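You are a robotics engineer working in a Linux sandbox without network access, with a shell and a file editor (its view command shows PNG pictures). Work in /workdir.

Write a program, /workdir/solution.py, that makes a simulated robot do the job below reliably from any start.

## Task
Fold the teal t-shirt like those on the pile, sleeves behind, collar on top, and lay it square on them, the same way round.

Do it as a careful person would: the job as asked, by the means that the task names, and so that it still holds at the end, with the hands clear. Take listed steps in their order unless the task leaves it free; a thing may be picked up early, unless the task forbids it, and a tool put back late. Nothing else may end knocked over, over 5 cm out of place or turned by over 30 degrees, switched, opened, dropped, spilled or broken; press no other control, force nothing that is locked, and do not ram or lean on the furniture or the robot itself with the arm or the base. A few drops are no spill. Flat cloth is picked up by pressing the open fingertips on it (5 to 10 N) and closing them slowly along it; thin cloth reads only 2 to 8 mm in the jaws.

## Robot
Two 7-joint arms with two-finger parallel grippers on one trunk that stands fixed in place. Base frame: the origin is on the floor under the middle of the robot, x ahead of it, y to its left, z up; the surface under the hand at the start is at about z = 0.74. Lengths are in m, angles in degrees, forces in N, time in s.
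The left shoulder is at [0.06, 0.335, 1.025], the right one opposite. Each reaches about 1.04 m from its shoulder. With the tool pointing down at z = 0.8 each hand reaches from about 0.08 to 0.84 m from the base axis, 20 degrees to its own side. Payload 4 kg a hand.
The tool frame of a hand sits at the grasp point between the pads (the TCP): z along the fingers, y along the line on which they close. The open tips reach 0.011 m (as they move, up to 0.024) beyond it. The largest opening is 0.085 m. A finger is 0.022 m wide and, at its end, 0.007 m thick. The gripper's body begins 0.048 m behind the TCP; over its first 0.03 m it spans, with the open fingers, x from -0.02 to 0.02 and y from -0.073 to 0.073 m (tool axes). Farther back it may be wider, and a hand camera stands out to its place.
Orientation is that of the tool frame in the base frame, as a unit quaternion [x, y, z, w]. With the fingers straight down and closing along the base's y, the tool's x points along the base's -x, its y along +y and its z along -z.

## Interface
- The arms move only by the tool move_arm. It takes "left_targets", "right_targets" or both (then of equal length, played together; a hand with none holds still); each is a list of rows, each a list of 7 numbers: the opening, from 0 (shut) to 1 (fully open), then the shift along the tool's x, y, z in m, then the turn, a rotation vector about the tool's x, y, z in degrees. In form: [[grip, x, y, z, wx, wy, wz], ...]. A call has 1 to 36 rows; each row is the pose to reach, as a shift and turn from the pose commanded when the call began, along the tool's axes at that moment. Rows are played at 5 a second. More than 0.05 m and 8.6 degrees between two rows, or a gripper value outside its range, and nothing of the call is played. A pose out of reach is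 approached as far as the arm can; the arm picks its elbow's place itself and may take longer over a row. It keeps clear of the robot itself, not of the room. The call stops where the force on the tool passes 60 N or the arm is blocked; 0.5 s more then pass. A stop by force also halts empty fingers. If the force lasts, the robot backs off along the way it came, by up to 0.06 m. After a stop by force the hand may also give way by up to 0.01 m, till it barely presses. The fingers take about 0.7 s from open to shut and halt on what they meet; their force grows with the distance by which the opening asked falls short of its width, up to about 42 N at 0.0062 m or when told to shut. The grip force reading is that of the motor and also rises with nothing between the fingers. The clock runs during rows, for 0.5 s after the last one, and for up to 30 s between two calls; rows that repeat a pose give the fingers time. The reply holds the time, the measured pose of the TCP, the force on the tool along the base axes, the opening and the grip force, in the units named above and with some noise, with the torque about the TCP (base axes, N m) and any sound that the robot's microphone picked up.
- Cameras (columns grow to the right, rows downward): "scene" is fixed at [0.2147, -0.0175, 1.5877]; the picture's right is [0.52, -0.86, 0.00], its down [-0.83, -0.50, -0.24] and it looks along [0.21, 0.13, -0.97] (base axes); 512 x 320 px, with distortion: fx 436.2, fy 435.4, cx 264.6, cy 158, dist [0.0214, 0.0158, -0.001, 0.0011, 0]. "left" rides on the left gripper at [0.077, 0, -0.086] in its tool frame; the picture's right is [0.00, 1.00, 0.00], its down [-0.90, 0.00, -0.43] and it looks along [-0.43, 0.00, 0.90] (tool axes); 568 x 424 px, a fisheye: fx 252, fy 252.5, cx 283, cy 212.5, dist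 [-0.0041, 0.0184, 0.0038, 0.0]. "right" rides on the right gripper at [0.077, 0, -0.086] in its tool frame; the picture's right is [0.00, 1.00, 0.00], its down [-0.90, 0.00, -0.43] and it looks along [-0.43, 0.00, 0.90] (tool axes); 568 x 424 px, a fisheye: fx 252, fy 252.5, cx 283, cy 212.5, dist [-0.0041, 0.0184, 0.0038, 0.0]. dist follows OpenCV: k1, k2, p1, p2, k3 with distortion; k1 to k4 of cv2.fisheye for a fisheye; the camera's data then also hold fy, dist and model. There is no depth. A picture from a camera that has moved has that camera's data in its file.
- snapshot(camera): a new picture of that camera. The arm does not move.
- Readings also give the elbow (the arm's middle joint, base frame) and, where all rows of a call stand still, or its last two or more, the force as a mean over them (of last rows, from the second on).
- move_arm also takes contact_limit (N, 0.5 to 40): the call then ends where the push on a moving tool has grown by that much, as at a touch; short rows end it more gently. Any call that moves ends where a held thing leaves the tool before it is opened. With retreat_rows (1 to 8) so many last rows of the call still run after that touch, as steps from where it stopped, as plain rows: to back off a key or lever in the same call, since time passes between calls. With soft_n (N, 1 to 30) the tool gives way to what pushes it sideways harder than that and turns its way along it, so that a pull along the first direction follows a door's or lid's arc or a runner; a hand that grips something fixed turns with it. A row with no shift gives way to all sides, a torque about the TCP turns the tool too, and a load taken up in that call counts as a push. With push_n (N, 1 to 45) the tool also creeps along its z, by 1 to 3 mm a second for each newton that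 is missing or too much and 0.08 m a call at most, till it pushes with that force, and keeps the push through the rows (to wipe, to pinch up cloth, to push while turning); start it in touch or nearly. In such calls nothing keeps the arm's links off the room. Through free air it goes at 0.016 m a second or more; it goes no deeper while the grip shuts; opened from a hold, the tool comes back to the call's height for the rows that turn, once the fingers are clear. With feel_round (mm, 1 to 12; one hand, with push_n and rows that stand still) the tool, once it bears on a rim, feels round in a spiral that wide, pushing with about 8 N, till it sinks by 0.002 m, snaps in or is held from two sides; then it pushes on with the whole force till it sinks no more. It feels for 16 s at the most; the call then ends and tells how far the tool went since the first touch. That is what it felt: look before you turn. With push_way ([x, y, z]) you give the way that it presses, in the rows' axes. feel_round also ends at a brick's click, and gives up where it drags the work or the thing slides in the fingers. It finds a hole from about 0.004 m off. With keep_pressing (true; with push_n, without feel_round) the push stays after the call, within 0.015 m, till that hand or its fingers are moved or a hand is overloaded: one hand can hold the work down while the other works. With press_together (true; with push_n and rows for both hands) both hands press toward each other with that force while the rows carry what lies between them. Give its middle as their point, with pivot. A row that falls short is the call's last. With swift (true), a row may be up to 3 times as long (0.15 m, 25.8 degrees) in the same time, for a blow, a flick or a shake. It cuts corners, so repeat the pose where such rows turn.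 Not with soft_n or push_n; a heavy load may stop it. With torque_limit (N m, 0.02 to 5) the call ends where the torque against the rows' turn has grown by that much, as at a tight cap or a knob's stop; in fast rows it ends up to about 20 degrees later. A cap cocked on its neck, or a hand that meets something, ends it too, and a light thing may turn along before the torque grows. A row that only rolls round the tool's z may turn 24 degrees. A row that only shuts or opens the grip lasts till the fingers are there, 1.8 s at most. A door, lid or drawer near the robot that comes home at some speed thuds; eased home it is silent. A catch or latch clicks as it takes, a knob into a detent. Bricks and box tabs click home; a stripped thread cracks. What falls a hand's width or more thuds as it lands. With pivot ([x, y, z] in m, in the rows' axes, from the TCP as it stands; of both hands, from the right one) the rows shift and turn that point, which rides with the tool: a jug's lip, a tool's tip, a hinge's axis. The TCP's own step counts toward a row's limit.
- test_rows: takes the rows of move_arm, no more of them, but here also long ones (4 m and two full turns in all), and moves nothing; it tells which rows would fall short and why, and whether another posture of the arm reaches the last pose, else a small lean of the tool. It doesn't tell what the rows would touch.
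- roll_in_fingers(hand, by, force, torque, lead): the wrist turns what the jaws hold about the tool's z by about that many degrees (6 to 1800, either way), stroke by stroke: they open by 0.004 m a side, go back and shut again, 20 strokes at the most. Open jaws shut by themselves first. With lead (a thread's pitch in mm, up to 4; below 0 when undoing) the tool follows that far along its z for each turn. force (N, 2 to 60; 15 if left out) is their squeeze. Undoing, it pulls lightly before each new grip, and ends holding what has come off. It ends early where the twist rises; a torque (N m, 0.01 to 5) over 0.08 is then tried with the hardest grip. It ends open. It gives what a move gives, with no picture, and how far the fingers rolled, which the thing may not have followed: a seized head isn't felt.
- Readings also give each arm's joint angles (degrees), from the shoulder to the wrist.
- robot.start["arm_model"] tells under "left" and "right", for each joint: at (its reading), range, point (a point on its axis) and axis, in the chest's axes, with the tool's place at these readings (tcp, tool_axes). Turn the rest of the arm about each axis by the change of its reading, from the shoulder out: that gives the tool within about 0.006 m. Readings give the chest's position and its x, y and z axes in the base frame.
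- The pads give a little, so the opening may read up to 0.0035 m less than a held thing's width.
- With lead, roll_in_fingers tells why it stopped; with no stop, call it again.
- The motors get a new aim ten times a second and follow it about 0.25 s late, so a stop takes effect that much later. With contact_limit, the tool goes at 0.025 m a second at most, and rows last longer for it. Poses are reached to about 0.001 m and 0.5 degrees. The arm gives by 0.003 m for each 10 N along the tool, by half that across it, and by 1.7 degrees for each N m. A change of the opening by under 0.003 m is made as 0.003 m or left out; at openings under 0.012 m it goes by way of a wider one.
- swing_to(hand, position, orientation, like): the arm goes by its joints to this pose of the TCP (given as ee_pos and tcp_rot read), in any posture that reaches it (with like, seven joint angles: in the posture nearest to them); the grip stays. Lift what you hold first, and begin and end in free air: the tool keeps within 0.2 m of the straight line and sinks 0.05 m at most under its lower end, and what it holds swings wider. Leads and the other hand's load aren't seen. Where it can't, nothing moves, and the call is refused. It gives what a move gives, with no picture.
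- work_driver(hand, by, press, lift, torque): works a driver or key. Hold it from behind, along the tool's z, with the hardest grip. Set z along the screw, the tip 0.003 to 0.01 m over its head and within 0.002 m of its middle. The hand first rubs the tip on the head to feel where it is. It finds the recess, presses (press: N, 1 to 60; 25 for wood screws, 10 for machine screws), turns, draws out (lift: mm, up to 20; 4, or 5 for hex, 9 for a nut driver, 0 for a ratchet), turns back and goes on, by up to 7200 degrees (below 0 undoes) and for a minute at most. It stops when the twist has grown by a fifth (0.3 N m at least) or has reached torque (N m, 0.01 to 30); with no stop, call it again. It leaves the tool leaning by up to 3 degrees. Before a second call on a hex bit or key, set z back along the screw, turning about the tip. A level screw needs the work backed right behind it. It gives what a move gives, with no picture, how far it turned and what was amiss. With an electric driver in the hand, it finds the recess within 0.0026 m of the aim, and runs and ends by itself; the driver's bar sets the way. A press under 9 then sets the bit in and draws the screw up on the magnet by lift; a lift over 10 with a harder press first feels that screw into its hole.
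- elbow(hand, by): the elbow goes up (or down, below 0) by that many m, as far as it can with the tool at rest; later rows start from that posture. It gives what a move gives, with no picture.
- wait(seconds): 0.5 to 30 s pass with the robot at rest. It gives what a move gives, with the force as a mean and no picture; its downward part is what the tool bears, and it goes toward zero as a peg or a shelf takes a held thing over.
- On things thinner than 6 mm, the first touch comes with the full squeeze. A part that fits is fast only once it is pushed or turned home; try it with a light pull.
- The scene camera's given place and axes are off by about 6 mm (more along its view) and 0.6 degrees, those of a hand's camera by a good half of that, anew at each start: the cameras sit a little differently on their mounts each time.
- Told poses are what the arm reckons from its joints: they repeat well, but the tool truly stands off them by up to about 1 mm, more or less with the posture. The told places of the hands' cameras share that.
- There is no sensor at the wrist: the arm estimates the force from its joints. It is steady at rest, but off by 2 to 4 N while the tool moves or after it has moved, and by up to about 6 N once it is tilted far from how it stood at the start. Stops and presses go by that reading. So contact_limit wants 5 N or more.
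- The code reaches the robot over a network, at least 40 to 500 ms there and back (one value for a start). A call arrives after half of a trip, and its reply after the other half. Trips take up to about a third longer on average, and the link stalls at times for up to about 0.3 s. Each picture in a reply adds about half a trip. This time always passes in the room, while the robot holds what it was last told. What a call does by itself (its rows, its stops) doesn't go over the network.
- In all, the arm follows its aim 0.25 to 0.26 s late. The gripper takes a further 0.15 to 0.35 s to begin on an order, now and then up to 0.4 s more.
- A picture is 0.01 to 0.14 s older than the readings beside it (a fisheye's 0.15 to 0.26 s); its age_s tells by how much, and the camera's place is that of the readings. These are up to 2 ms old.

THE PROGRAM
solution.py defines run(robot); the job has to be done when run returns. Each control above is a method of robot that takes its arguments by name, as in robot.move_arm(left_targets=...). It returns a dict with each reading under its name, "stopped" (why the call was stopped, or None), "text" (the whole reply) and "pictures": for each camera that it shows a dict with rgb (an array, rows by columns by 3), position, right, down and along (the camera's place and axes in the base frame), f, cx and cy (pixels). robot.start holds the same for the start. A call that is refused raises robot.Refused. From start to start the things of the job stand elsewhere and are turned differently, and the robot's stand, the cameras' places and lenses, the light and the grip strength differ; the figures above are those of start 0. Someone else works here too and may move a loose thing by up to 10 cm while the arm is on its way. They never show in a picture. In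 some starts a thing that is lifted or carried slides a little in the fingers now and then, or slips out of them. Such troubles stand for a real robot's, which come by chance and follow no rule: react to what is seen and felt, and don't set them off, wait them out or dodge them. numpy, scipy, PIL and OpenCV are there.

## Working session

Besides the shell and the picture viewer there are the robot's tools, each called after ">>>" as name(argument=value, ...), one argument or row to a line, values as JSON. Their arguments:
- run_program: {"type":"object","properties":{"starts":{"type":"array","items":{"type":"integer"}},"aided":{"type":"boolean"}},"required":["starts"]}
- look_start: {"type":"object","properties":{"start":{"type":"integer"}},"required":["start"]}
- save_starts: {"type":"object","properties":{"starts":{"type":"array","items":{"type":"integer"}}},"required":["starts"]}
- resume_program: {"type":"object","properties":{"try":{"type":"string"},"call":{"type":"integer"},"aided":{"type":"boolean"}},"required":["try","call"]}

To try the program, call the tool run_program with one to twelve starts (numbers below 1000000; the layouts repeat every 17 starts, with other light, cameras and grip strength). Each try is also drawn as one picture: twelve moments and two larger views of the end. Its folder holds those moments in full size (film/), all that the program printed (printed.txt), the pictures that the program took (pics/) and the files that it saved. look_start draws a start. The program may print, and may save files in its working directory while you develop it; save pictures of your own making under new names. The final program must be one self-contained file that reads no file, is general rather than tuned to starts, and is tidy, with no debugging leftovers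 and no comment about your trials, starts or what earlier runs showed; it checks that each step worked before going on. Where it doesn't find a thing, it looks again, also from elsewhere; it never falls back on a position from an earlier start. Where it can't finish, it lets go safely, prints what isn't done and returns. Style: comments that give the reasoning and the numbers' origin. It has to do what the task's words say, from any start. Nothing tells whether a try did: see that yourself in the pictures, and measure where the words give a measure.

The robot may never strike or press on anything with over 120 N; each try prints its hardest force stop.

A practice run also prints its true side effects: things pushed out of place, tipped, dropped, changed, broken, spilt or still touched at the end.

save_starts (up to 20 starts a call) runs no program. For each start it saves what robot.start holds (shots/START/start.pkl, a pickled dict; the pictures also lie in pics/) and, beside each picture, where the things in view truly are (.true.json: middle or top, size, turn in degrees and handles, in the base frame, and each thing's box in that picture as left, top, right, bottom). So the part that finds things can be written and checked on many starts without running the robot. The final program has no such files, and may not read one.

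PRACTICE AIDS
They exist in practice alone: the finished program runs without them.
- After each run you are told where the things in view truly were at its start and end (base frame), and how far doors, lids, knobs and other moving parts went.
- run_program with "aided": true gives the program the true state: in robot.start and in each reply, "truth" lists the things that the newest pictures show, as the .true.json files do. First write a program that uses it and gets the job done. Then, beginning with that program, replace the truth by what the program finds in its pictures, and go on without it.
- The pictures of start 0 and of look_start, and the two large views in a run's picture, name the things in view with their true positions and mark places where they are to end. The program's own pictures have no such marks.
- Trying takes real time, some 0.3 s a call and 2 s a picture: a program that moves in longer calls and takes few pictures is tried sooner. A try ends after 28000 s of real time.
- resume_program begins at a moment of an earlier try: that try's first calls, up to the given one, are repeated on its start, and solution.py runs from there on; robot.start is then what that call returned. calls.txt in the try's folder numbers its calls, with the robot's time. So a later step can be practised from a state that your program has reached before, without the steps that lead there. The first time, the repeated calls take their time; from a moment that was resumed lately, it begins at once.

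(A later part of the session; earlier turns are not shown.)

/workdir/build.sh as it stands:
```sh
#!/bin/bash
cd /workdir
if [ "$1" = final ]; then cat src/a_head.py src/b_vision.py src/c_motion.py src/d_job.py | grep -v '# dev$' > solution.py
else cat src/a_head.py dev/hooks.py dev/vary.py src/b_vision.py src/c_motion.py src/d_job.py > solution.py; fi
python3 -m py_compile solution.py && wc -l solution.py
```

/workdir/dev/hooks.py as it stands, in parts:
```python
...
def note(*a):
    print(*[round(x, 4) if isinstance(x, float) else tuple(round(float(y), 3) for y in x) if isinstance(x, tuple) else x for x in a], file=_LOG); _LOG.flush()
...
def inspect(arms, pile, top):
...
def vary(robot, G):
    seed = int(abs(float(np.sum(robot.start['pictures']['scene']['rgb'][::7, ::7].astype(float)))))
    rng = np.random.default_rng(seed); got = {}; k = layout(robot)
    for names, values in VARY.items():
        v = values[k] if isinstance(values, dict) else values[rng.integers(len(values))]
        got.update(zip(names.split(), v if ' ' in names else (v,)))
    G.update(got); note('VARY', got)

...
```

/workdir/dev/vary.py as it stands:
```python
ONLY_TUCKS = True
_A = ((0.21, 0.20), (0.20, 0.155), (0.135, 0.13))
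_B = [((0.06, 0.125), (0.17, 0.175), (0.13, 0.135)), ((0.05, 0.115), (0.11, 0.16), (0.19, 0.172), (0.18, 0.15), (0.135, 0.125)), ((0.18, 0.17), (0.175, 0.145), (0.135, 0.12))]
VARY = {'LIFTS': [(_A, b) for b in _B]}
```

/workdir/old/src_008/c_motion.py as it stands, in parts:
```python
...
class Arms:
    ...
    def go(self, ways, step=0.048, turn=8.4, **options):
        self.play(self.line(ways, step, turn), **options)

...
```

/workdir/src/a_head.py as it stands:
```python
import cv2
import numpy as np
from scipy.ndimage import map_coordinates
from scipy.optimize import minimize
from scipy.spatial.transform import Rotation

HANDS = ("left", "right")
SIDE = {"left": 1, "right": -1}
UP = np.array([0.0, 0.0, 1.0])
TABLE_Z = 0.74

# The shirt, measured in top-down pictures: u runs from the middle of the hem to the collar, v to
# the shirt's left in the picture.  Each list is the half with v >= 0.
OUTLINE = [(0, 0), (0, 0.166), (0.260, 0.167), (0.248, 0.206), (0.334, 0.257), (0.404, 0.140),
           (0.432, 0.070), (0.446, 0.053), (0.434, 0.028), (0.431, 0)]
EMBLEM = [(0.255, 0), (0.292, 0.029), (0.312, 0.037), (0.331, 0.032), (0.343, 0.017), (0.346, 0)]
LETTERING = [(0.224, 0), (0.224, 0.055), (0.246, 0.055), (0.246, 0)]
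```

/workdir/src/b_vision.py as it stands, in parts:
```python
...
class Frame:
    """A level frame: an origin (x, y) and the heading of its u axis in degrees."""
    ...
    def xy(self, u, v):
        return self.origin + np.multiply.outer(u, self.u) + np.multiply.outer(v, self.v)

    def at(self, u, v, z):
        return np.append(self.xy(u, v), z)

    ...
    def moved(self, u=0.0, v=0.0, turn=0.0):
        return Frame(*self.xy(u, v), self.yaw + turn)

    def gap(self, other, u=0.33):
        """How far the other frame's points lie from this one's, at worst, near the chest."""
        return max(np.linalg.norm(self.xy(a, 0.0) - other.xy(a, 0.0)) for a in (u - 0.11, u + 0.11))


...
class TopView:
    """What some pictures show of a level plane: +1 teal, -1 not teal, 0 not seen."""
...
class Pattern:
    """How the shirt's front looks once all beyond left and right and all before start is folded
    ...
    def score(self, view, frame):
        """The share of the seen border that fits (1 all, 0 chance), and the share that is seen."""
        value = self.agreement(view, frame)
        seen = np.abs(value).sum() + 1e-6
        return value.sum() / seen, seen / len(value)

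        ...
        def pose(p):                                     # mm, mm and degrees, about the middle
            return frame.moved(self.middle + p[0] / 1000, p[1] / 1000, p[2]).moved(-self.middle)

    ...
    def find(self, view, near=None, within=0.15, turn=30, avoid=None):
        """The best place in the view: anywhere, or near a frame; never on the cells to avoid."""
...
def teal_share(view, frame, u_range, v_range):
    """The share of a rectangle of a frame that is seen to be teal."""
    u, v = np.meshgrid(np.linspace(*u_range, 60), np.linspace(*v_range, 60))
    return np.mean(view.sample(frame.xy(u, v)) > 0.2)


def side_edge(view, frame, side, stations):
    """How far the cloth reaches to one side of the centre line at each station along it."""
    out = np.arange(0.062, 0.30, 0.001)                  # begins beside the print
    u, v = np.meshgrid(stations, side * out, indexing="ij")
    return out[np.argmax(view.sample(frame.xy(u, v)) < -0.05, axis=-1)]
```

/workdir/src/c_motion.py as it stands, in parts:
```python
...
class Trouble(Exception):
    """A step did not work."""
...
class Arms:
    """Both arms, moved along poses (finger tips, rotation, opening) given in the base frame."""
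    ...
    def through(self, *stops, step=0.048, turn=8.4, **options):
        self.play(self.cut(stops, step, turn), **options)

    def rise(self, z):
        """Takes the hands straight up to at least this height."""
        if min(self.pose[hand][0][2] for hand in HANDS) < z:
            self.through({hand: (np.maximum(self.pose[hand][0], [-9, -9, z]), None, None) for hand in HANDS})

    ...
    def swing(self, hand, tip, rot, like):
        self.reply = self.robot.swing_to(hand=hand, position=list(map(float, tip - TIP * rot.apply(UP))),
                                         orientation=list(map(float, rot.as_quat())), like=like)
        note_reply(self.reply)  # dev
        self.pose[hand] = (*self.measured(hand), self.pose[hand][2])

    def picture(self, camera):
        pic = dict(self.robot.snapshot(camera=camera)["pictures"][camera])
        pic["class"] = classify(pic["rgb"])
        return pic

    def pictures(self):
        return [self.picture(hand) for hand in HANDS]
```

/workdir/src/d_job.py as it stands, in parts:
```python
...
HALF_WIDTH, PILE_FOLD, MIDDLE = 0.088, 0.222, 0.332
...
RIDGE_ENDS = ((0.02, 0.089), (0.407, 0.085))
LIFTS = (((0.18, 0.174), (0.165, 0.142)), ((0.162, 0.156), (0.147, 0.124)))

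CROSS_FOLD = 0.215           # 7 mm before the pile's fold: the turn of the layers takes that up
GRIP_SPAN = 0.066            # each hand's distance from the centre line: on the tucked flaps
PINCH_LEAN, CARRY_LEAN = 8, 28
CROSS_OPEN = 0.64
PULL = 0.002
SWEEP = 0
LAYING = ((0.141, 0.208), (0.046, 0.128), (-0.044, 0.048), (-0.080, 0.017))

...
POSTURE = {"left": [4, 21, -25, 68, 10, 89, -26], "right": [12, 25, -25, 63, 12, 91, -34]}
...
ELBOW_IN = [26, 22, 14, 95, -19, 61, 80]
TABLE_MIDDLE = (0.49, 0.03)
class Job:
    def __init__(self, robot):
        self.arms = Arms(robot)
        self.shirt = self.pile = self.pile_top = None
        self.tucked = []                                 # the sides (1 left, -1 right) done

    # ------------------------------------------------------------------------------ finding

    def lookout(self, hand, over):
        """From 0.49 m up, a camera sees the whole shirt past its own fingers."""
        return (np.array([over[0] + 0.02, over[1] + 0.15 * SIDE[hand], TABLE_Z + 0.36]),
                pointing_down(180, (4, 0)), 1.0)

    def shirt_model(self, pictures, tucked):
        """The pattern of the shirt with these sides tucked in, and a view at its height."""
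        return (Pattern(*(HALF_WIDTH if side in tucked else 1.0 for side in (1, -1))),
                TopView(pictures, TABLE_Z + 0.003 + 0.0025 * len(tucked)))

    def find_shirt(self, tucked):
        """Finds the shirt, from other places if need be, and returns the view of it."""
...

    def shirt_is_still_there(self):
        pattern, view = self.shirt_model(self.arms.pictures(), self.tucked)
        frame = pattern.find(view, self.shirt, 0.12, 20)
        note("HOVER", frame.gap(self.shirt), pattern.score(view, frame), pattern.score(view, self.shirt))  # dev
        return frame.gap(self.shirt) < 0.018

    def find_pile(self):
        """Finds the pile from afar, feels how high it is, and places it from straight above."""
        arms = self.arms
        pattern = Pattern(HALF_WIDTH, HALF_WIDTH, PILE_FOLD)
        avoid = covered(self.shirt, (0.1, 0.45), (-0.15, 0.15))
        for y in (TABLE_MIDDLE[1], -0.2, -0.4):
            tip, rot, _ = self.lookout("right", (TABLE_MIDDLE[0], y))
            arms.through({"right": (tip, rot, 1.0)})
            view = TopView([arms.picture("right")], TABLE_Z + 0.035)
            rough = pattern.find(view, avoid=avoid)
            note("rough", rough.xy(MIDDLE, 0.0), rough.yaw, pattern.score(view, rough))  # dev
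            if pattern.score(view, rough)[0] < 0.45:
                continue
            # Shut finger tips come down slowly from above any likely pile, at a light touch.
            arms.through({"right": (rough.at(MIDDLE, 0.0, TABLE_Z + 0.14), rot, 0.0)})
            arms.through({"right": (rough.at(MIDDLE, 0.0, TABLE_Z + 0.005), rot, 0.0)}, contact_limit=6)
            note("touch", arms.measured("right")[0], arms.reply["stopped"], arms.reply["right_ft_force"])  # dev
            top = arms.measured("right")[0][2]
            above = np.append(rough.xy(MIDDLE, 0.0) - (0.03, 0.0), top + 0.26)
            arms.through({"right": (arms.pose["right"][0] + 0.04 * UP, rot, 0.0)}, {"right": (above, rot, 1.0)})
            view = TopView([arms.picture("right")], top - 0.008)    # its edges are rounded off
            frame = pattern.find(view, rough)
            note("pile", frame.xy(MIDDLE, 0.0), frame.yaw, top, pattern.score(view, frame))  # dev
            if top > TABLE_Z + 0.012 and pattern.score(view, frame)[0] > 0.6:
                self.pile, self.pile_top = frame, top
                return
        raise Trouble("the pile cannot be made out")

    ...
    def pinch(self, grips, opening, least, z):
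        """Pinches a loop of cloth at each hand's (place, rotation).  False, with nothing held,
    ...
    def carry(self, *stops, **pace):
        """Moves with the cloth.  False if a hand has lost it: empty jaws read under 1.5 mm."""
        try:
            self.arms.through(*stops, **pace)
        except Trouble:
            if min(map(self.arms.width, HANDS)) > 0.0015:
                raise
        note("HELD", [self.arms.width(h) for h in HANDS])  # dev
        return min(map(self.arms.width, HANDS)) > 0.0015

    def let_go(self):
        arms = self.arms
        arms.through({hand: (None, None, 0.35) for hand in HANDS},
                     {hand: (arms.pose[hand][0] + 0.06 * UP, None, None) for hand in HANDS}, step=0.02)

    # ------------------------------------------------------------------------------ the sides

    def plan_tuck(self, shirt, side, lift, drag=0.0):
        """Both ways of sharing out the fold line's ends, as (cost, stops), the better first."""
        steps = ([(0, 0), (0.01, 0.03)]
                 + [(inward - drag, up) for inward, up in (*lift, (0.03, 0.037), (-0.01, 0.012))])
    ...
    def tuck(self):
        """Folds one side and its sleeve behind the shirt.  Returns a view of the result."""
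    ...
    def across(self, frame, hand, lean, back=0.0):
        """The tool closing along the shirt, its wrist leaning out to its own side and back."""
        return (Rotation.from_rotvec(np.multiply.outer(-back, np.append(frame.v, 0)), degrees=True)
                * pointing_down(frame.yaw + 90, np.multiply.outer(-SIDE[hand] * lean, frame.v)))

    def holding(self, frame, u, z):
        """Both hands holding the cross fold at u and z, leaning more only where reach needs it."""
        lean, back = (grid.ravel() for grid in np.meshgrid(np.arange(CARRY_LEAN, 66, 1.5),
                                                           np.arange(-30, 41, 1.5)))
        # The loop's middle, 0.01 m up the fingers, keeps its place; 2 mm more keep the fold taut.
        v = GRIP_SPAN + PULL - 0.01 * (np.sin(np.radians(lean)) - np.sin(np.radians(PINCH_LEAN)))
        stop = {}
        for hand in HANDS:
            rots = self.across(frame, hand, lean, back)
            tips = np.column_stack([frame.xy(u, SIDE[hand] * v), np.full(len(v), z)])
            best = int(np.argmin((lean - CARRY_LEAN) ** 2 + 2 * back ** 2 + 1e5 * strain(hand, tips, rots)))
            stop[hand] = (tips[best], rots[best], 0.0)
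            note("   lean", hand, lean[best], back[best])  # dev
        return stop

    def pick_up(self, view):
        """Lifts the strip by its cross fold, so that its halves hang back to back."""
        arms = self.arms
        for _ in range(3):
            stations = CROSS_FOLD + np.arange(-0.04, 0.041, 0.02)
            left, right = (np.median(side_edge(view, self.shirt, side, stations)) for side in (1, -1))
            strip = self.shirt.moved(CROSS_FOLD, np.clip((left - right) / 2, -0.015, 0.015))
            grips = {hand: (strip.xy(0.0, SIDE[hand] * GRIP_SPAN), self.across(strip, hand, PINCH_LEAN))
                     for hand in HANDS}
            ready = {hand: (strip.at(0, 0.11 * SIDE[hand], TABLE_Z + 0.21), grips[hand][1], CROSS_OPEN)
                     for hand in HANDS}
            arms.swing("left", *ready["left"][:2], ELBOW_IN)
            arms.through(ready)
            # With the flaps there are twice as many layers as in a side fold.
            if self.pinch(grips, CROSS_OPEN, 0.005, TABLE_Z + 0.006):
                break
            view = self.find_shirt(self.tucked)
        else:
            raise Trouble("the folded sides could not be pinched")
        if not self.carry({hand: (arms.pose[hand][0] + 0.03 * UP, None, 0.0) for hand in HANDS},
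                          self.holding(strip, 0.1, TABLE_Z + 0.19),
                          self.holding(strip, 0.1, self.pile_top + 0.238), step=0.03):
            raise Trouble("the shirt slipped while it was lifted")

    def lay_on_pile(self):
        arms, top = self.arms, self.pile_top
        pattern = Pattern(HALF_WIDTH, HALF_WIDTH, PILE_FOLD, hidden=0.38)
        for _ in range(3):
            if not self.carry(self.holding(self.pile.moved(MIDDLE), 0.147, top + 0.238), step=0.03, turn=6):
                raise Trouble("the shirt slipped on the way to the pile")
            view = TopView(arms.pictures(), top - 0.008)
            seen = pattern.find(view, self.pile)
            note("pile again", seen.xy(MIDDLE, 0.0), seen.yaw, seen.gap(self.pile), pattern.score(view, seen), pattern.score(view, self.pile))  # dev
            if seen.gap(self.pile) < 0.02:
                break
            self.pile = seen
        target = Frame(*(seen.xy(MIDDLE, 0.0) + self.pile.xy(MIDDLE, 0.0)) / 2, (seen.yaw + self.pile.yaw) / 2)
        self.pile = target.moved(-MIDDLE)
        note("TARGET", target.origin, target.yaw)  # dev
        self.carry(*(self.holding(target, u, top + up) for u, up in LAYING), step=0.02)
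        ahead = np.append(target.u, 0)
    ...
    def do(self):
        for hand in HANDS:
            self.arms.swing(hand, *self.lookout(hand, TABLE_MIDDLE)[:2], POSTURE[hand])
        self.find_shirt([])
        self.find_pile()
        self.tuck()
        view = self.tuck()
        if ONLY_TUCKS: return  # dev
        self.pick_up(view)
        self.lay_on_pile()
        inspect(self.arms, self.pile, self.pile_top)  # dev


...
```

View /workdir/runs/010_start41/film.png

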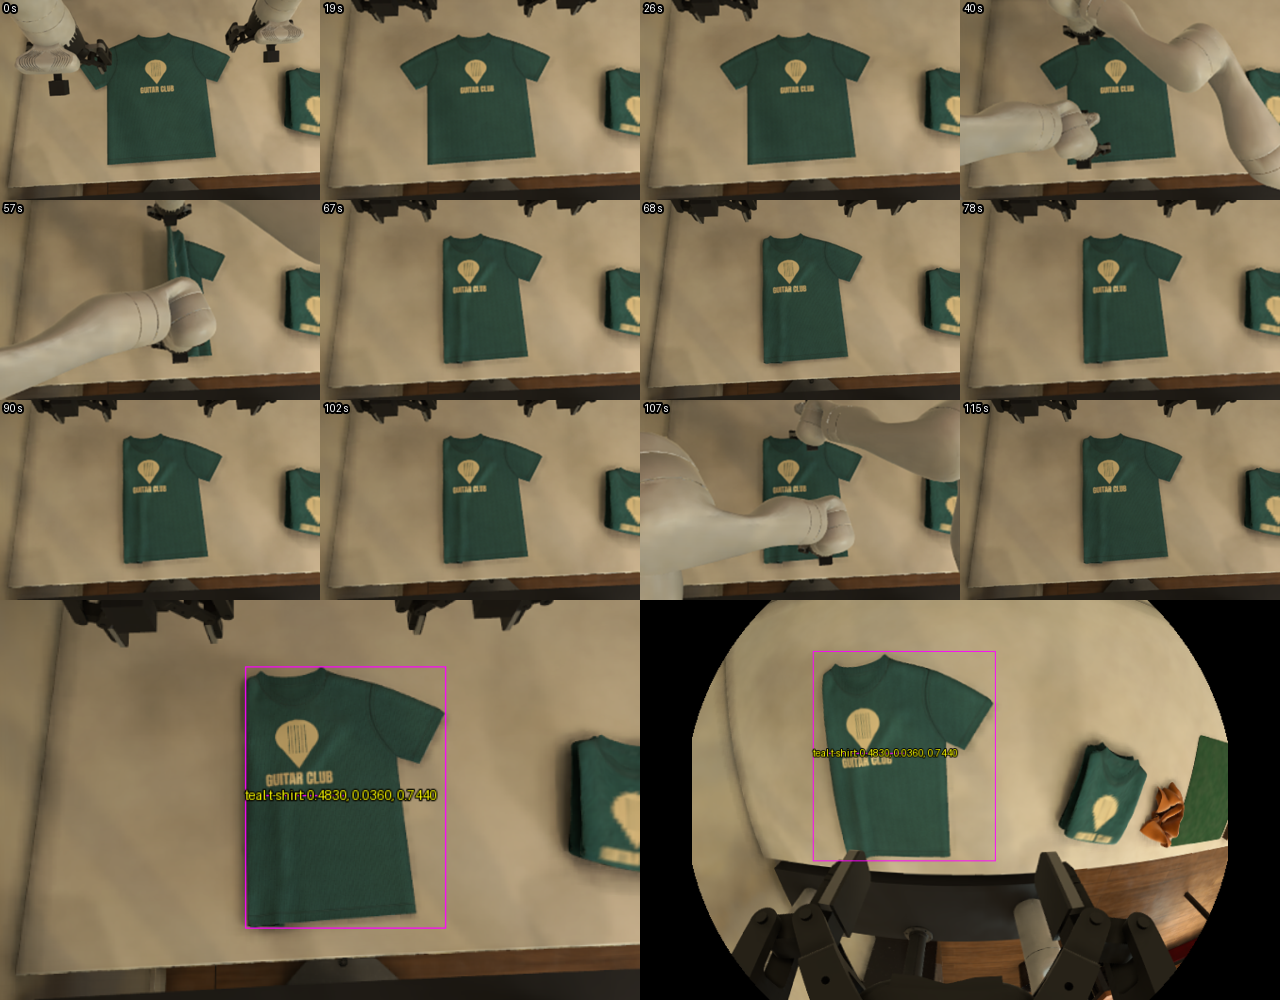

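```bash
cd /workdir; python3 - <<'E'
s=open('src/b_vision.py').read()
s=s.replace('''    def gap(self, other, u=0.33):''','''    def halfway(self, other):
        heading = self.u + other.u
        return Frame(*(self.origin + other.origin) / 2, np.degrees(np.arctan2(heading[1], heading[0])))

    def gap(self, other, u=0.33):''')
open('src/b_vision.py','w').write(s)

s=open('src/d_job.py').read()
s=s.replace('''LIFTS = (((0.18, 0.174), (0.165, 0.142)), ((0.162, 0.156), (0.147, 0.124)))''',
'''# The fold line's way (inward, up), for the first and the second side.  It rises until the 0.17 m
# long sleeve hangs free, dips till the cuff touches, and returns at 45 degrees, which pays the
# flap out flat under the body.  The second goes up on an arc round the first fold, so that its
# sleeve is lifted over the first one rather than dragged across it.
LIFTS = (((0.21, 0.20), (0.20, 0.155), (0.135, 0.13)),
         ((0.05, 0.115), (0.11, 0.16), (0.19, 0.172), (0.18, 0.15), (0.135, 0.125)))''')
s=s.replace('''        self.tucked = []                                 # the sides (1 left, -1 right) done
''','''        self.tucked = []                                 # the sides (1 left, -1 right) done
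        self.alarm = None                                # where a close look last placed the shirt
''')
a=s.index('    def shirt_is_still_there'); b=s.index('    def find_pile')
s=s[:a]+'''    def shirt_is_still_there(self):
        """A last look, from just above the cloth.  At so flat an angle a ripple shifts the edges
        by a centimetre or two, so an alarm that merely repeats after a look from above is void."""
        pattern, view = self.shirt_model(self.arms.pictures(), self.tucked)
        frame = pattern.find(view, self.shirt, 0.12, 20)
        note("HOVER", frame.gap(self.shirt), pattern.score(view, frame), pattern.score(view, self.shirt))  # dev
        still = frame.gap(self.shirt) < 0.018 or (self.alarm and frame.gap(self.alarm) < 0.018)
        self.alarm = None if still else frame
        return still

'''+s[b:]
a=s.index('    def pick_up'); 
s=s[:a]+'''    def pick_up(self, view):
        """Lifts the strip by its cross fold, so that its halves hang back to back."""
        arms = self.arms
        for _ in range(4):
            stations = CROSS_FOLD + np.arange(-0.04, 0.041, 0.02)
            left, right = (np.median(side_edge(view, self.shirt, side, stations)) for side in (1, -1))
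            strip = self.shirt.moved(CROSS_FOLD, np.clip((left - right) / 2, -0.015, 0.015))
            grips = {hand: (strip.xy(0.0, SIDE[hand] * GRIP_SPAN), self.across(strip, hand, PINCH_LEAN))
                     for hand in HANDS}
            ready = {hand: (strip.at(0, 0.11 * SIDE[hand], TABLE_Z + 0.21), grips[hand][1], CROSS_OPEN)
                     for hand in HANDS}
            arms.swing("left", *ready["left"][:2], ELBOW_IN)
            arms.through(ready)
            # With the flaps there are twice as many layers as in a side fold.
            if self.pinch(grips, CROSS_OPEN, 0.005, TABLE_Z + 0.006):
                if self.carry(arms.shifted(0.03 * UP), step=0.03):
                    break
                self.put_down()
            view = self.find_shirt(self.tucked)
        else:
            raise Trouble("the folded sides could not be pinched")
        if not self.carry(self.holding(strip, 0.1, TABLE_Z + 0.19),
                          self.holding(strip, 0.1, self.pile_top + HANGING), step=0.03):
            raise Trouble("the shirt slipped while it was lifted")

    def bring_to_pile(self):
        """Carries the shirt to beyond the pile's far edge, and looks at the pile once more."""
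        pattern = Pattern(HALF_WIDTH, HALF_WIDTH, PILE_FOLD, hidden=0.38)    # the shirt hides the rest
        for beyond in (0.147, 0.17, 0.147, 0.19):
            if not self.carry(self.holding(self.pile.moved(MIDDLE), beyond, self.pile_top + HANGING),
                              step=0.03, turn=6):
                raise Trouble("the shirt slipped on the way to the pile")
            view = TopView(self.arms.pictures(), self.pile_top - ROUNDING)
            frame = pattern.find(view, self.pile)
            note("pile again", frame.xy(MIDDLE, 0.0), frame.yaw, frame.gap(self.pile), pattern.score(view, frame), pattern.score(view, self.pile))  # dev
            if pattern.score(view, frame)[0] < 0.5:
                continue
            if frame.gap(self.pile) < 0.02:              # two sightings that differ by camera errors
                self.pile = self.pile.halfway(frame)
                return
            self.pile = frame
        raise Trouble("the pile cannot be made out from over it")

    def lay_on_pile(self):
        arms, target = self.arms, self.pile.moved(MIDDLE)
        note("TARGET", target.origin, target.yaw)  # dev
        held = self.carry(*(self.holding(target, u, self.pile_top + up) for u, up in LAYING), step=0.02)
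        ahead = np.append(target.u, 0)
        arms.through(*(arms.shifted(u * ahead + up * UP, opening) for u, up, opening in RELEASE), step=0.01)

    def check_pile(self):
        """Takes the hands up and away, and looks down at the stack with the left camera."""
        arms, target = self.arms, self.pile.moved(MIDDLE)
        arms.through({hand: (tip, rot, 1.0) for hand, (tip, rot, _)
                      in self.holding(target, 0.0, self.pile_top + 0.22).items()})
        view = TopView([arms.picture("left")], self.pile_top + 0.015)
        pattern = Pattern(HALF_WIDTH, HALF_WIDTH, PILE_FOLD)
        frame = pattern.find(view, self.pile)
        # Bands that begin 25 mm outside the pile's four edges must be bare.
        length, width = MIDDLE - PILE_FOLD + 0.025, HALF_WIDTH + 0.025
        bands = ([(end * (length + np.array([0, 0.02])), (-width, width)) for end in (1, -1)]
                 + [((-length, length), side * (width + np.array([0, 0.02]))) for side in (1, -1)])
        outside = max(teal_share(view, target, *band) for band in bands)
        note("CHECK", frame.gap(self.pile), pattern.score(view, frame), outside)  # dev
        if outside > 0.05 or frame.gap(self.pile) > 0.025 or pattern.score(view, frame)[0] < 0.4:
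            raise Trouble("the shirt does not lie square on the pile")

    def do(self):
        for hand in HANDS:
            self.arms.swing(hand, *self.lookout(hand, TABLE_MIDDLE)[:2], POSTURE[hand])
        self.find_shirt([])
        self.find_pile()
        self.tuck()
        self.pick_up(self.tuck())
        self.bring_to_pile()
        self.lay_on_pile()
        try:  # dev
            if 1:  # dev
                self.check_pile()
        finally: inspect(self.arms, self.pile, self.pile_top)  # dev

    def give_up(self):
        """Lays down what is held and takes the hands off the table."""
        self.arms = Arms(self.arms.robot, self.arms.robot.wait(seconds=0.5))
        if any(self.arms.pose[hand][2] == 0 and self.arms.width(hand) > EMPTY for hand in HANDS):
            self.put_down()
        self.arms.rise(TABLE_Z + 0.2)


def run(robot):
    vary(robot, globals())  # dev
    job = Job(robot)
    try:
        job.do()
        print("Done: the shirt lies folded on the pile.")
    except (Trouble, robot.Refused) as trouble:
        print("Not done:", trouble)
        with suppress(Trouble, robot.Refused):
            job.give_up()
'''
s=s.replace('''        try:  # dev
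            if 1:  # dev
                self.check_pile()
        finally: inspect(self.arms, self.pile, self.pile_top)  # dev
''','''        self.check_pile()
''')
s=s.replace('''        print("Done: the shirt lies folded on the pile.")
''','''        print("Done: the shirt lies folded on the pile.")
        inspect(job.arms, job.pile, job.pile_top)  # dev
''')
s=s.replace("self.arms = Arms(robot)\n","self.arms = Arms(robot, robot.start)\n")
s=s.replace('''    def let_go(self):
        arms = self.arms
        arms.through({hand: (None, None, 0.35) for hand in HANDS},
                     {hand: (arms.pose[hand][0] + 0.06 * UP, None, None) for hand in HANDS}, step=0.02)
''','''    def let_go(self):
        """Opens just wide enough to free the loop, so that the fingers don't spread the fold."""
        self.arms.through(self.arms.shifted(0 * UP, 0.35), self.arms.shifted(0.06 * UP, 0.35), step=0.02)

    def put_down(self):
        """Lowers the cloth where it hangs, to the table or onto what lies there, and lets go."""
        drop = min(self.arms.pose[hand][0][2] for hand in HANDS) - (TABLE_Z + 0.012)
        self.arms.through(self.arms.shifted(-max(drop, 0.0) * UP), contact_limit=8)
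        self.let_go()
''')
s=s.replace('''False if a hand has lost it: empty jaws read under 1.5 mm."""''','''False if a hand has lost it."""''').replace("> 0.0015","> EMPTY")
s=s.replace("top - 0.008)    # its edges are rounded off","top - ROUNDING)")
s=s.replace('''PULL = 0.002
SWEEP = 0
''','''HANGING = 0.238
RELEASE = ((0, 0, 0.3), (-0.012, 0.008, 0.5), (-0.05, 0.02, 0.5), (-0.05, 0.06, 0.5))
ROUNDING = 0.008             # the pile's edges are rounded: its outline lies this far under its top
EMPTY = 0.0015               # shut jaws read 0 when empty, and 2.5 mm or more on doubled cloth
''').replace("GRIP_SPAN + PULL","GRIP_SPAN + 0.002")
open('src/d_job.py','w').write(s)

s=open('src/c_motion.py').read()
s=s.replace('''    def __init__(self, robot):
        self.robot, self.reply = robot, robot.start''','''    def __init__(self, robot, reply):
        self.robot, self.reply = robot, reply''')
s=s.replace('''    def rise(self, z):''','''    def shifted(self, by, opening=None):
        """A stop for both hands: their present poses, shifted."""
        return {hand: (self.pose[hand][0] + by, None, opening) for hand in HANDS}

    def rise(self, z):''')
open('src/c_motion.py','w').write(s)
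s=open('src/a_head.py').read()
s="from contextlib import suppress\n\n"+s
open('src/a_head.py','w').write(s)

s=open('dev/vary.py').read()
i=s.index('ONLY_TUCKS')
s=s[:i]+'''_R = [((0, 0, 0.3), (-0.01, 0.004, 0.5), (-0.055, 0.008, 0.5), (-0.055, 0.06, 0.5)),
      ((0, 0, 0.3), (-0.012, 0.008, 0.5), (-0.05, 0.02, 0.5), (-0.05, 0.06, 0.5)),
      ((0, 0, 0.3), (-0.018, 0.004, 0.7), (-0.04, 0.022, 0.7), (-0.04, 0.06, 0.7))]
VARY = {'RELEASE': {k: _R[k % 3] for k in range(17)}}
'''
open('dev/vary.py','w').write(s)
E
./build.sh; cat dev/endview.py; grep -n "LAYOUT" runs/010_start*/log.txt | cut -c1-80
```

```text
731 solution.py
import sys,re; sys.path.insert(0,'/workdir/dev')
from vis import *
def framed(path,cx,cy,yaw,z,hu=0.16,hv=0.14,res=0.0008,g=0.6):
    p=loadpic(path); us=np.arange(hu,-hu,-res); vs=np.arange(hv,-hv,-res)
    U,V=np.meshgrid(us,vs,indexing='ij'); c,s=np.cos(np.radians(yaw)),np.sin(np.radians(yaw))
    u,v,ok=project(p,np.stack([cx+U*c-V*s,cy+U*s+V*c,np.full_like(U,z)],-1)); u[~ok]=-10
    im=bright(cv2.remap(p['rgb'],u.astype('f4'),v.astype('f4'),cv2.INTER_CUBIC),g)
    return im
def box(im,a,b,hu=0.16,hv=0.14,res=0.0008,col=(255,0,0)):
    im=im.copy()
    for su in (-1,1):
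        for sv in (-1,1):
            r=int((hu-su*a)/res); c=int((hv-sv*b)/res)
            cv2.line(im,(c,r),(c+sv*15,r),col,1); cv2.line(im,(c,r),(c,r+su*15),col,1)
    return im
if __name__=='__main__':
    batch=sys.argv[1]; ks=sys.argv[2:]
    ims=[];sides=[]
    for k in ks:
        run=f'{batch}_start{k}'
        L=open(f'/workdir/runs/{run}/log.txt').read()
        m=re.search(r'(?m)^TARGET \[\s*(\S+)\s+(\S+?)\s*\] (\S+)',L); cx,cy,yaw=map(float,m.groups())
        im=box(framed(pics(run,'right')[-1],cx,cy,yaw,0.795),0.11,0.09); cv2.putText(im,k,(3,14),0,0.5,(255,0,0)); ims.append(im)
        sides.append(cv2.resize(raw(pics(run,'left')[-1])[60:330,60:520],None,fx=1.1,fy=1.1))
    save('/tmp/a.png',grid(ims,4 if len(ims)>10 else 5)); save('/tmp/b.png',grid(sides,3))
runs/010_start14/log.txt:1:LAYOUT 14 0.0008
runs/010_start19/log.txt:1:LAYOUT 9 0.0835
runs/010_start2/log.txt:1:LAYOUT 2 0.0007
runs/010_start20/log.txt:1:LAYOUT 12 0.0269
runs/010_start24/log.txt:1:LAYOUT 4 0.0336
runs/010_start3/log.txt:1:LAYOUT 3 0.0009
runs/010_start31/log.txt:1:LAYOUT 3 0.0672
runs/010_start36/log.txt:1:LAYOUT 0 0.0365
runs/010_start37/log.txt:1:LAYOUT 6 0.0245
runs/010_start41/log.txt:1:LAYOUT 9 0.072
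runs/010_start48/log.txt:1:LAYOUT 12 0.0505
runs/010_start7/log.txt:1:LAYOUT 7 0.0008
```

```bash
cd /workdir; python3 - <<'E'
s=open('src/d_job.py').read()
s=s.replace('''        held = self.carry(*(self.holding(target, u, self.pile_top + up) for u, up in LAYING), step=0.02)
''','''        way = [self.holding(target, u, self.pile_top + up) for u, up in LAYING]
        if not self.carry(*way, step=0.02):
            arms.through(way[-1], step=0.02)             # one hand finishes; the last look will tell
''')
open('src/d_job.py','w').write(s)
s=open('dev/vary.py').read()
s=s.replace("VARY = {'RELEASE': {k: _R[k % 3] for k in range(17)}}","VARY = {'RELEASE': _R}")
open('dev/vary.py','w').write(s)
E
./build.sh
cat > dev/summ.py <<'E'
import sys,re,glob,os
b=sys.argv[1]
for d in sorted(glob.glob(f'/workdir/runs/{b}_start*'),key=lambda d:int(d.split('start')[1])):
    L=open(d+'/log.txt').read(); g=lambda p:re.findall(r'(?m)^'+p+r' ?(.*)$',L)
    mm=lambda s:'/'.join(f'{1000*float(x):.1f}' for x in re.findall(r'0\.00?\d+|0\.0(?!\d)',s))
    v=eval(g('VARY')[0]) if g('VARY') else {}
    E=max(map(float,re.findall(r' E(-?[\d.]+)',L.split('CHECK')[0])))
    ed=re.findall(r'[\d.]+|nan',g('EDGES')[-1]) if g('EDGES') else []
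    W=[round(1000*(float(a)+float(c))) if 'nan' not in (a,c) else -1 for a,c in zip(ed[:5],ed[5:])]
    leans=re.findall(r'lean \S+ (\S+) (\S+)',L)
    print(d.split('start')[1],[str(x)[-48:] for x in v.values()],'E',E,'W',W,'held',[mm(x) for x in g('HELD')[-1:]],'lean',max([(float(a),float(c)) for a,c in leans],default=0),'hov',[x.split()[0] for x in g('HOVER')],'again',[x.split('(')[0].split()[-1] for x in g('pile again')],'CHECK',g('CHECK'))
E
```

```text
733 solution.py
```

>>> run_program(
  starts=[137,138,139,140,141,142,143,144,145,146,147,148],
)

```text
start 137: the program ran to its end; ended at 124 s after 56 calls; force stops 0; side effects: none; picture: runs/011_start137/film.png
truly, at the start (base frame, m): teal t-shirt middle [0.524, 0.147, 0.742], its own corners (two of the hem, then the upper outer ends) [[0.289, 0.309, 0.742], [0.296, -0.024, 0.742], [0.644, -0.103, 0.743], [0.634, 0.402, 0.743]], the middle of its top edge [0.727, 0.151, 0.742], 100% lying open; folded teal t-shirt middle [0.495, -0.373, 0.771], turned -105.0 degrees; folded teal t-shirt middle [0.504, -0.373, 0.75], turned -107.0 degrees
truly, at the end (base frame, m): teal t-shirt middle [0.499, -0.374, 0.794], its own corners (two of the hem, then the upper outer ends) [[0.591, -0.359, 0.801], [0.566, -0.499, 0.759], [0.567, -0.407, 0.801], [0.536, -0.418, 0.799]], the middle of its top edge [0.606, -0.378, 0.784], 30% lying open; folded teal t-shirt middle [0.495, -0.373, 0.771], turned -105.0 degrees; duster middle [0.36, -0.609, 0.761], its own corners [[0.443, -0.545, 0.746], [0.435, -0.634, 0.741], [0.361, -0.695, 0.741], [0.356, -0.546, 0.768]], 24% lying open
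Not done: the shirt does not lie square on the pile

start 138: the program ran to its end; ended at 156 s after 58 calls; force stops 0; side effects: none; picture: runs/011_start138/film.png
truly, at the start (base frame, m): teal t-shirt middle [0.509, 0.065, 0.742], its own corners (two of the hem, then the upper outer ends) [[0.288, 0.245, 0.742], [0.268, -0.087, 0.742], [0.608, -0.194, 0.743], [0.639, 0.309, 0.743]], the middle of its top edge [0.712, 0.052, 0.742], 100% lying open; folded teal t-shirt middle [0.401, -0.438, 0.771], turned -80.0 degrees; folded teal t-shirt middle [0.412, -0.426, 0.75], turned -83.0 degrees
truly, at the end (base frame, m): teal t-shirt middle [0.407, -0.433, 0.795], its own corners (two of the hem, then the upper outer ends) [[0.496, -0.345, 0.789], [0.503, -0.493, 0.785], [0.438, -0.368, 0.806], [0.477, -0.437, 0.788]], the middle of its top edge [0.514, -0.419, 0.782], 28% lying open; folded teal t-shirt middle [0.412, -0.426, 0.75], turned -83.0 degrees; folded teal t-shirt middle [0.401, -0.438, 0.771], turned -80.0 degrees; duster middle [0.36, -0.709, 0.761], its own corners [[0.443, -0.645, 0.746], [0.435, -0.734, 0.741], [0.361, -0.795, 0.741], [0.356, -0.646, 0.768]], 24% lying open
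Done: the shirt lies folded on the pile.

start 139: the program ran to its end; ended at 132 s after 58 calls; force stops 0; side effects: none; picture: runs/011_start139/film.png
truly, at the start (base frame, m): teal t-shirt middle [0.499, 0.023, 0.742], its own corners (two of the hem, then the upper outer ends) [[0.282, 0.208, 0.742], [0.255, -0.124, 0.742], [0.593, -0.238, 0.743], [0.632, 0.264, 0.742]], the middle of its top edge [0.701, 0.006, 0.742], 100% lying open; folded teal t-shirt middle [0.429, -0.441, 0.771], turned -93.0 degrees; folded teal t-shirt middle [0.439, -0.441, 0.75], turned -95.0 degrees
truly, at the end (base frame, m): teal t-shirt middle [0.427, -0.433, 0.797], its own corners (two of the hem, then the upper outer ends) [[0.534, -0.356, 0.786], [0.521, -0.469, 0.792], [0.471, -0.374, 0.81], [0.48, -0.43, 0.788]], the middle of its top edge [0.533, -0.44, 0.783], 26% lying open; folded teal t-shirt middle [0.429, -0.441, 0.771], turned -93.0 degrees; folded teal t-shirt middle [0.439, -0.441, 0.75], turned -95.0 degrees; duster middle [0.36, -0.709, 0.761], its own corners [[0.444, -0.645, 0.746], [0.436, -0.734, 0.741], [0.361, -0.795, 0.741], [0.356, -0.646, 0.768]], 24% lying open
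Done: the shirt lies folded on the pile.

start 140: the program ran to its end; ended at 149 s after 58 calls; force stops 0; side effects: none; picture: runs/011_start140/film.png
truly, at the start (base frame, m): teal t-shirt middle [0.535, 0.048, 0.742], its own corners (two of the hem, then the upper outer ends) [[0.252, 0.089, 0.742], [0.406, -0.206, 0.742], [0.752, -0.123, 0.743], [0.52, 0.325, 0.743]], the middle of its top edge [0.715, 0.141, 0.742], 100% lying open; folded teal t-shirt middle [0.436, -0.436, 0.771], turned -78.0 degrees; folded teal t-shirt middle [0.446, -0.424, 0.75], turned -80.0 degrees
truly, at the end (base frame, m): teal t-shirt middle [0.434, -0.429, 0.797], its own corners (two of the hem, then the upper outer ends) [[0.518, -0.315, 0.781], [0.526, -0.426, 0.791], [0.473, -0.416, 0.795], [0.489, -0.467, 0.803]], the middle of its top edge [0.539, -0.412, 0.783], 27% lying open; folded teal t-shirt middle [0.446, -0.424, 0.75], turned -80.0 degrees; folded teal t-shirt middle [0.436, -0.436, 0.771], turned -78.0 degrees; duster middle [0.36, -0.709, 0.761], its own corners [[0.443, -0.645, 0.746], [0.435, -0.734, 0.741], [0.361, -0.795, 0.741], [0.356, -0.646, 0.768]], 24% lying open
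Done: the shirt lies folded on the pile.

start 141: the program ran to its end; ended at 126 s after 58 calls; force stops 0; side effects: none; picture: runs/011_start141/film.png
truly, at the start (base frame, m): teal t-shirt middle [0.476, 0.061, 0.742], its own corners (two of the hem, then the upper outer ends) [[0.22, 0.187, 0.742], [0.275, -0.141, 0.742], [0.629, -0.169, 0.742], [0.548, 0.329, 0.743]], the middle of its top edge [0.676, 0.094, 0.742], 100% lying open; folded teal t-shirt middle [0.423, -0.408, 0.771], turned -114.0 degrees; folded teal t-shirt middle [0.432, -0.403, 0.75], turned -116.0 degrees
truly, at the end (base frame, m): teal t-shirt middle [0.422, -0.406, 0.796], its own corners (two of the hem, then the upper outer ends) [[0.528, -0.407, 0.792], [0.487, -0.462, 0.799], [0.484, -0.399, 0.803], [0.451, -0.453, 0.8]], the middle of its top edge [0.522, -0.45, 0.783], 28% lying open; folded teal t-shirt middle [0.432, -0.403, 0.75], turned -116.0 degrees; folded teal t-shirt middle [0.423, -0.408, 0.771], turned -114.0 degrees; duster middle [0.36, -0.709, 0.761], its own corners [[0.443, -0.645, 0.746], [0.435, -0.734, 0.741], [0.361, -0.795, 0.741], [0.356, -0.646, 0.768]], 24% lying open
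Done: the shirt lies folded on the pile.

start 142: the program ran to its end; ended at 132 s after 58 calls; force stops 0; side effects: none; picture: runs/011_start142/film.png
truly, at the start (base frame, m): teal t-shirt middle [0.504, -0.009, 0.742], its own corners (two of the hem, then the upper outer ends) [[0.278, 0.165, 0.742], [0.267, -0.167, 0.742], [0.61, -0.265, 0.743], [0.627, 0.239, 0.743]], the middle of its top edge [0.707, -0.016, 0.742], 100% lying open; folded teal t-shirt middle [0.475, -0.461, 0.771], turned -71.0 degrees; folded teal t-shirt middle [0.483, -0.451, 0.75], turned -73.0 degrees
truly, at the end (base frame, m): teal t-shirt middle [0.473, -0.463, 0.798], its own corners (two of the hem, then the upper outer ends) [[0.548, -0.4, 0.785], [0.564, -0.459, 0.792], [0.493, -0.399, 0.805], [0.522, -0.454, 0.795]], the middle of its top edge [0.58, -0.428, 0.783], 26% lying open; folded teal t-shirt middle [0.475, -0.461, 0.771], turned -71.0 degrees; folded teal t-shirt middle [0.483, -0.451, 0.75], turned -73.0 degrees; duster middle [0.36, -0.709, 0.761], its own corners [[0.444, -0.645, 0.746], [0.436, -0.734, 0.741], [0.361, -0.795, 0.741], [0.356, -0.646, 0.768]], 24% lying open
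Done: the shirt lies folded on the pile.

start 143: the program ran to its end; ended at 139 s after 58 calls; force stops 0; side effects: none; picture: runs/011_start143/film.png
truly, at the start (base frame, m): teal t-shirt middle [0.483, 0.043, 0.742], its own corners (two of the hem, then the upper outer ends) [[0.248, 0.204, 0.742], [0.255, -0.129, 0.742], [0.604, -0.206, 0.743], [0.592, 0.298, 0.743]], the middle of its top edge [0.686, 0.048, 0.742], 100% lying open; folded teal t-shirt middle [0.413, -0.462, 0.771], turned -102.0 degrees; folded teal t-shirt middle [0.423, -0.464, 0.75], turned -104.0 degrees
truly, at the end (base frame, m): teal t-shirt middle [0.412, -0.455, 0.797], its own corners (two of the hem, then the upper outer ends) [[0.512, -0.452, 0.79], [0.496, -0.502, 0.789], [0.453, -0.399, 0.805], [0.452, -0.464, 0.795]], the middle of its top edge [0.52, -0.477, 0.783], 26% lying open; folded teal t-shirt middle [0.423, -0.464, 0.75], turned -104.0 degrees; folded teal t-shirt middle [0.413, -0.462, 0.771], turned -102.0 degrees; duster middle [0.36, -0.709, 0.761], its own corners [[0.443, -0.645, 0.746], [0.435, -0.734, 0.741], [0.361, -0.795, 0.741], [0.356, -0.646, 0.768]], 24% lying open
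Done: the shirt lies folded on the pile.

start 144: the program ran to its end; ended at 130 s after 58 calls; force stops 0; side effects: none; picture: runs/011_start144/film.png
truly, at the start (base frame, m): teal t-shirt middle [0.466, 0.043, 0.742], its own corners (two of the hem, then the upper outer ends) [[0.212, 0.172, 0.742], [0.263, -0.157, 0.742], [0.617, -0.188, 0.743], [0.54, 0.31, 0.743]], the middle of its top edge [0.666, 0.074, 0.742], 100% lying open; folded teal t-shirt middle [0.439, -0.426, 0.771], turned -88.0 degrees; folded teal t-shirt middle [0.449, -0.421, 0.75], turned -91.0 degrees
truly, at the end (base frame, m): teal t-shirt middle [0.435, -0.421, 0.799], its own corners (two of the hem, then the upper outer ends) [[0.534, -0.376, 0.786], [0.515, -0.413, 0.797], [0.468, -0.42, 0.794], [0.488, -0.472, 0.8]], the middle of its top edge [0.545, -0.412, 0.783], 26% lying open; folded teal t-shirt middle [0.449, -0.421, 0.75], turned -91.0 degrees; folded teal t-shirt middle [0.439, -0.426, 0.771], turned -88.0 degrees; duster middle [0.36, -0.709, 0.761], its own corners [[0.443, -0.645, 0.746], [0.435, -0.734, 0.741], [0.361, -0.795, 0.741], [0.356, -0.646, 0.768]], 24% lying open
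Done: the shirt lies folded on the pile.

start 145: the program ran to its end; ended at 134 s after 58 calls; force stops 0; side effects: none; picture: runs/011_start145/film.png
truly, at the start (base frame, m): teal t-shirt middle [0.479, 0.047, 0.742], its own corners (two of the hem, then the upper outer ends) [[0.215, 0.155, 0.742], [0.293, -0.168, 0.742], [0.649, -0.171, 0.743], [0.532, 0.32, 0.743]], the middle of its top edge [0.676, 0.095, 0.742], 100% lying open; folded teal t-shirt middle [0.361, -0.436, 0.771], turned -75.0 degrees; folded teal t-shirt middle [0.371, -0.424, 0.75], turned -77.0 degrees
truly, at the end (base frame, m): teal t-shirt middle [0.361, -0.433, 0.799], its own corners (two of the hem, then the upper outer ends) [[0.444, -0.373, 0.787], [0.456, -0.453, 0.792], [0.394, -0.427, 0.795], [0.419, -0.474, 0.814]], the middle of its top edge [0.462, -0.403, 0.783], 25% lying open; folded teal t-shirt middle [0.371, -0.424, 0.75], turned -77.0 degrees; folded teal t-shirt middle [0.361, -0.437, 0.771], turned -75.0 degrees; duster middle [0.36, -0.709, 0.761], its own corners [[0.443, -0.645, 0.746], [0.435, -0.734, 0.741], [0.361, -0.795, 0.741], [0.356, -0.646, 0.768]], 24% lying open
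Done: the shirt lies folded on the pile.

start 146: the program ran to its end; ended at 130 s after 58 calls; force stops 0; side effects: none; picture: runs/011_start146/film.png
truly, at the start (base frame, m): teal t-shirt middle [0.468, 0.082, 0.742], its own corners (two of the hem, then the upper outer ends) [[0.22, 0.223, 0.742], [0.255, -0.108, 0.742], [0.609, -0.157, 0.743], [0.556, 0.345, 0.743]], the middle of its top edge [0.67, 0.103, 0.742], 100% lying open; folded teal t-shirt middle [0.507, -0.373, 0.771], turned -88.0 degrees; folded teal t-shirt middle [0.518, -0.368, 0.75], turned -90.0 degrees
truly, at the end (base frame, m): teal t-shirt middle [0.505, -0.372, 0.797], its own corners (two of the hem, then the upper outer ends) [[0.6, -0.331, 0.79], [0.596, -0.391, 0.788], [0.551, -0.366, 0.788], [0.551, -0.422, 0.805]], the middle of its top edge [0.619, -0.366, 0.783], 26% lying open; folded teal t-shirt middle [0.518, -0.368, 0.75], turned -90.0 degrees; folded teal t-shirt middle [0.507, -0.373, 0.771], turned -88.0 degrees; duster middle [0.36, -0.659, 0.761], its own corners [[0.443, -0.595, 0.746], [0.435, -0.684, 0.741], [0.361, -0.745, 0.741], [0.356, -0.596, 0.768]], 24% lying open
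Done: the shirt lies folded on the pile.

start 147: the program ran to its end; ended at 121 s after 58 calls; force stops 0; side effects: none; picture: runs/011_start147/film.png
truly, at the start (base frame, m): teal t-shirt middle [0.512, 0.012, 0.742], its own corners (two of the hem, then the upper outer ends) [[0.234, 0.079, 0.742], [0.36, -0.23, 0.742], [0.713, -0.179, 0.743], [0.523, 0.288, 0.743]], the middle of its top edge [0.7, 0.088, 0.742], 100% lying open; folded teal t-shirt middle [0.427, -0.363, 0.771], turned -116.0 degrees; folded teal t-shirt middle [0.436, -0.359, 0.75], turned -119.0 degrees
truly, at the end (base frame, m): teal t-shirt middle [0.424, -0.36, 0.796], its own corners (two of the hem, then the upper outer ends) [[0.518, -0.373, 0.793], [0.495, -0.433, 0.786], [0.466, -0.376, 0.796], [0.439, -0.432, 0.808]], the middle of its top edge [0.522, -0.401, 0.783], 26% lying open; folded teal t-shirt middle [0.436, -0.359, 0.75], turned -119.0 degrees; folded teal t-shirt middle [0.427, -0.363, 0.771], turned -116.0 degrees
Done: the shirt lies folded on the pile.

start 148: the program ran to its end; ended at 135 s after 58 calls; force stops 0; side effects: none; picture: runs/011_start148/film.png
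truly, at the start (base frame, m): teal t-shirt middle [0.496, -0.026, 0.742], its own corners (two of the hem, then the upper outer ends) [[0.256, 0.128, 0.742], [0.274, -0.204, 0.742], [0.624, -0.272, 0.743], [0.597, 0.232, 0.743]], the middle of its top edge [0.699, -0.015, 0.742], 100% lying open; folded teal t-shirt middle [0.417, -0.383, 0.771], turned -122.0 degrees; folded teal t-shirt middle [0.425, -0.381, 0.75], turned -125.0 degrees
truly, at the end (base frame, m): teal t-shirt middle [0.413, -0.38, 0.795], its own corners (two of the hem, then the upper outer ends) [[0.502, -0.416, 0.791], [0.471, -0.473, 0.786], [0.459, -0.407, 0.787], [0.412, -0.451, 0.807]], the middle of its top edge [0.505, -0.433, 0.785], 26% lying open; folded teal t-shirt middle [0.425, -0.381, 0.75], turned -125.0 degrees; folded teal t-shirt middle [0.417, -0.383, 0.771], turned -122.0 degrees; duster middle [0.36, -0.709, 0.761], its own corners [[0.443, -0.645, 0.746], [0.435, -0.734, 0.741], [0.361, -0.795, 0.741], [0.356, -0.646, 0.768]], 24% lying open
Done: the shirt lies folded on the pile.
```

```bash
cd /workdir; python3 dev/summ.py 011; python3 dev/endview.py 011 137 138 139 140 141 142 143 144 145 146 147 148
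```

```text
137 [', 0.7), (-0.04, 0.022, 0.7), (-0.04, 0.06, 0.7))'] E 0.33 W [176, 175, 174, 172, 171] held ['5.5/6.7'] lean (44.5, 30.0) hov ['0.0003', '0.003', '0.0032'] again ['0.0064'] CHECK ['0.0292 (0.584, 0.805) 0.0003']
138 ['8, 0.5), (-0.05, 0.02, 0.5), (-0.05, 0.06, 0.5))'] E 0.34 W [174, 172, 169, 168, 168] held ['4.6/6.6'] lean (34.0, 1.5) hov ['0.0022', '0.0044', '0.0087'] again ['0.0062'] CHECK ['0.0179 (0.635, 0.818) 0.0']
139 ['0.5), (-0.055, 0.008, 0.5), (-0.055, 0.06, 0.5))'] E 0.33 W [173, 172, 168, 168, 169] held ['7.0/7.0'] lean (47.5, 10.5) hov ['0.0011', '0.0092', '0.009'] again ['0.0065'] CHECK ['0.0063 (0.713, 0.798) 0.0']
140 [', 0.7), (-0.04, 0.022, 0.7), (-0.04, 0.06, 0.7))'] E 0.33 W [185, 178, 177, 173, 174] held ['6.8/7.5'] lean (35.5, 3.0) hov ['0.0026', '0.0051', '0.0025'] again ['0.0044'] CHECK ['0.0106 (0.662, 0.809) 0.0']
141 [', 0.7), (-0.04, 0.022, 0.7), (-0.04, 0.06, 0.7))'] E 0.33 W [189, 189, 187, 185, 182] held ['7.3/7.3'] lean (43.0, 30.0) hov ['0.0049', '0.0046', '0.0092'] again ['0.0106'] CHECK ['0.0136 (0.621, 0.802) 0.0']
142 [', 0.7), (-0.04, 0.022, 0.7), (-0.04, 0.06, 0.7))'] E 0.32 W [190, 186, 180, 174, 167] held ['6.5/7.2'] lean (40.0, 0.0) hov ['0.0069', '0.0041', '0.0055'] again ['0.003'] CHECK ['0.0057 (0.804, 0.798) 0.0']
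143 ['8, 0.5), (-0.05, 0.02, 0.5), (-0.05, 0.06, 0.5))'] E 0.32 W [175, 179, 173, 169, 168] held ['8.1/8.1'] lean (52.0, 22.5) hov ['0.0012', '0.0061', '0.0034'] again ['0.0065'] CHECK ['0.0057 (0.736, 0.751) 0.0']
144 ['8, 0.5), (-0.05, 0.02, 0.5), (-0.05, 0.06, 0.5))'] E 0.32 W [178, 175, 174, 172, 174] held ['6.7/7.2'] lean (44.5, 4.5) hov ['0.0037', '0.0024', '0.0046'] again ['0.0036'] CHECK ['0.0104 (0.682, 0.816) 0.0']
145 ['8, 0.5), (-0.05, 0.02, 0.5), (-0.05, 0.06, 0.5))'] E 0.33 W [177, 172, 171, 172, 174] held ['7.0/6.4'] lean (28.0, 0.0) hov ['0.0029', '0.0049', '0.0034'] again ['0.0087'] CHECK ['0.0099 (0.705, 0.797) 0.0']
146 ['8, 0.5), (-0.05, 0.02, 0.5), (-0.05, 0.06, 0.5))'] E 0.35 W [181, 179, 177, 173, 173] held ['8.1/7.5'] lean (47.5, 9.0) hov ['0.0043', '0.0031', '0.0036'] again ['0.0025'] CHECK ['0.0092 (0.756, 0.802) 0.0']
147 ['0.5), (-0.055, 0.008, 0.5), (-0.055, 0.06, 0.5))'] E 0.32 W [176, 173, 172, 167, 162] held ['7.5/7.3'] lean (41.5, 25.5) hov ['0.0052', '0.0053', '0.0064'] again ['0.0087'] CHECK ['0.0062 (0.777, 0.763) 0.0']
148 ['0.5), (-0.055, 0.008, 0.5), (-0.055, 0.06, 0.5))'] E 0.32 W [177, 173, 171, 169, 170] held ['7.5/6.8'] lean (34.0, 10.5) hov ['0.0022', '0.0067', '0.0066'] again ['0.0094'] CHECK ['0.0059 (0.821, 0.736) 0.0']
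```

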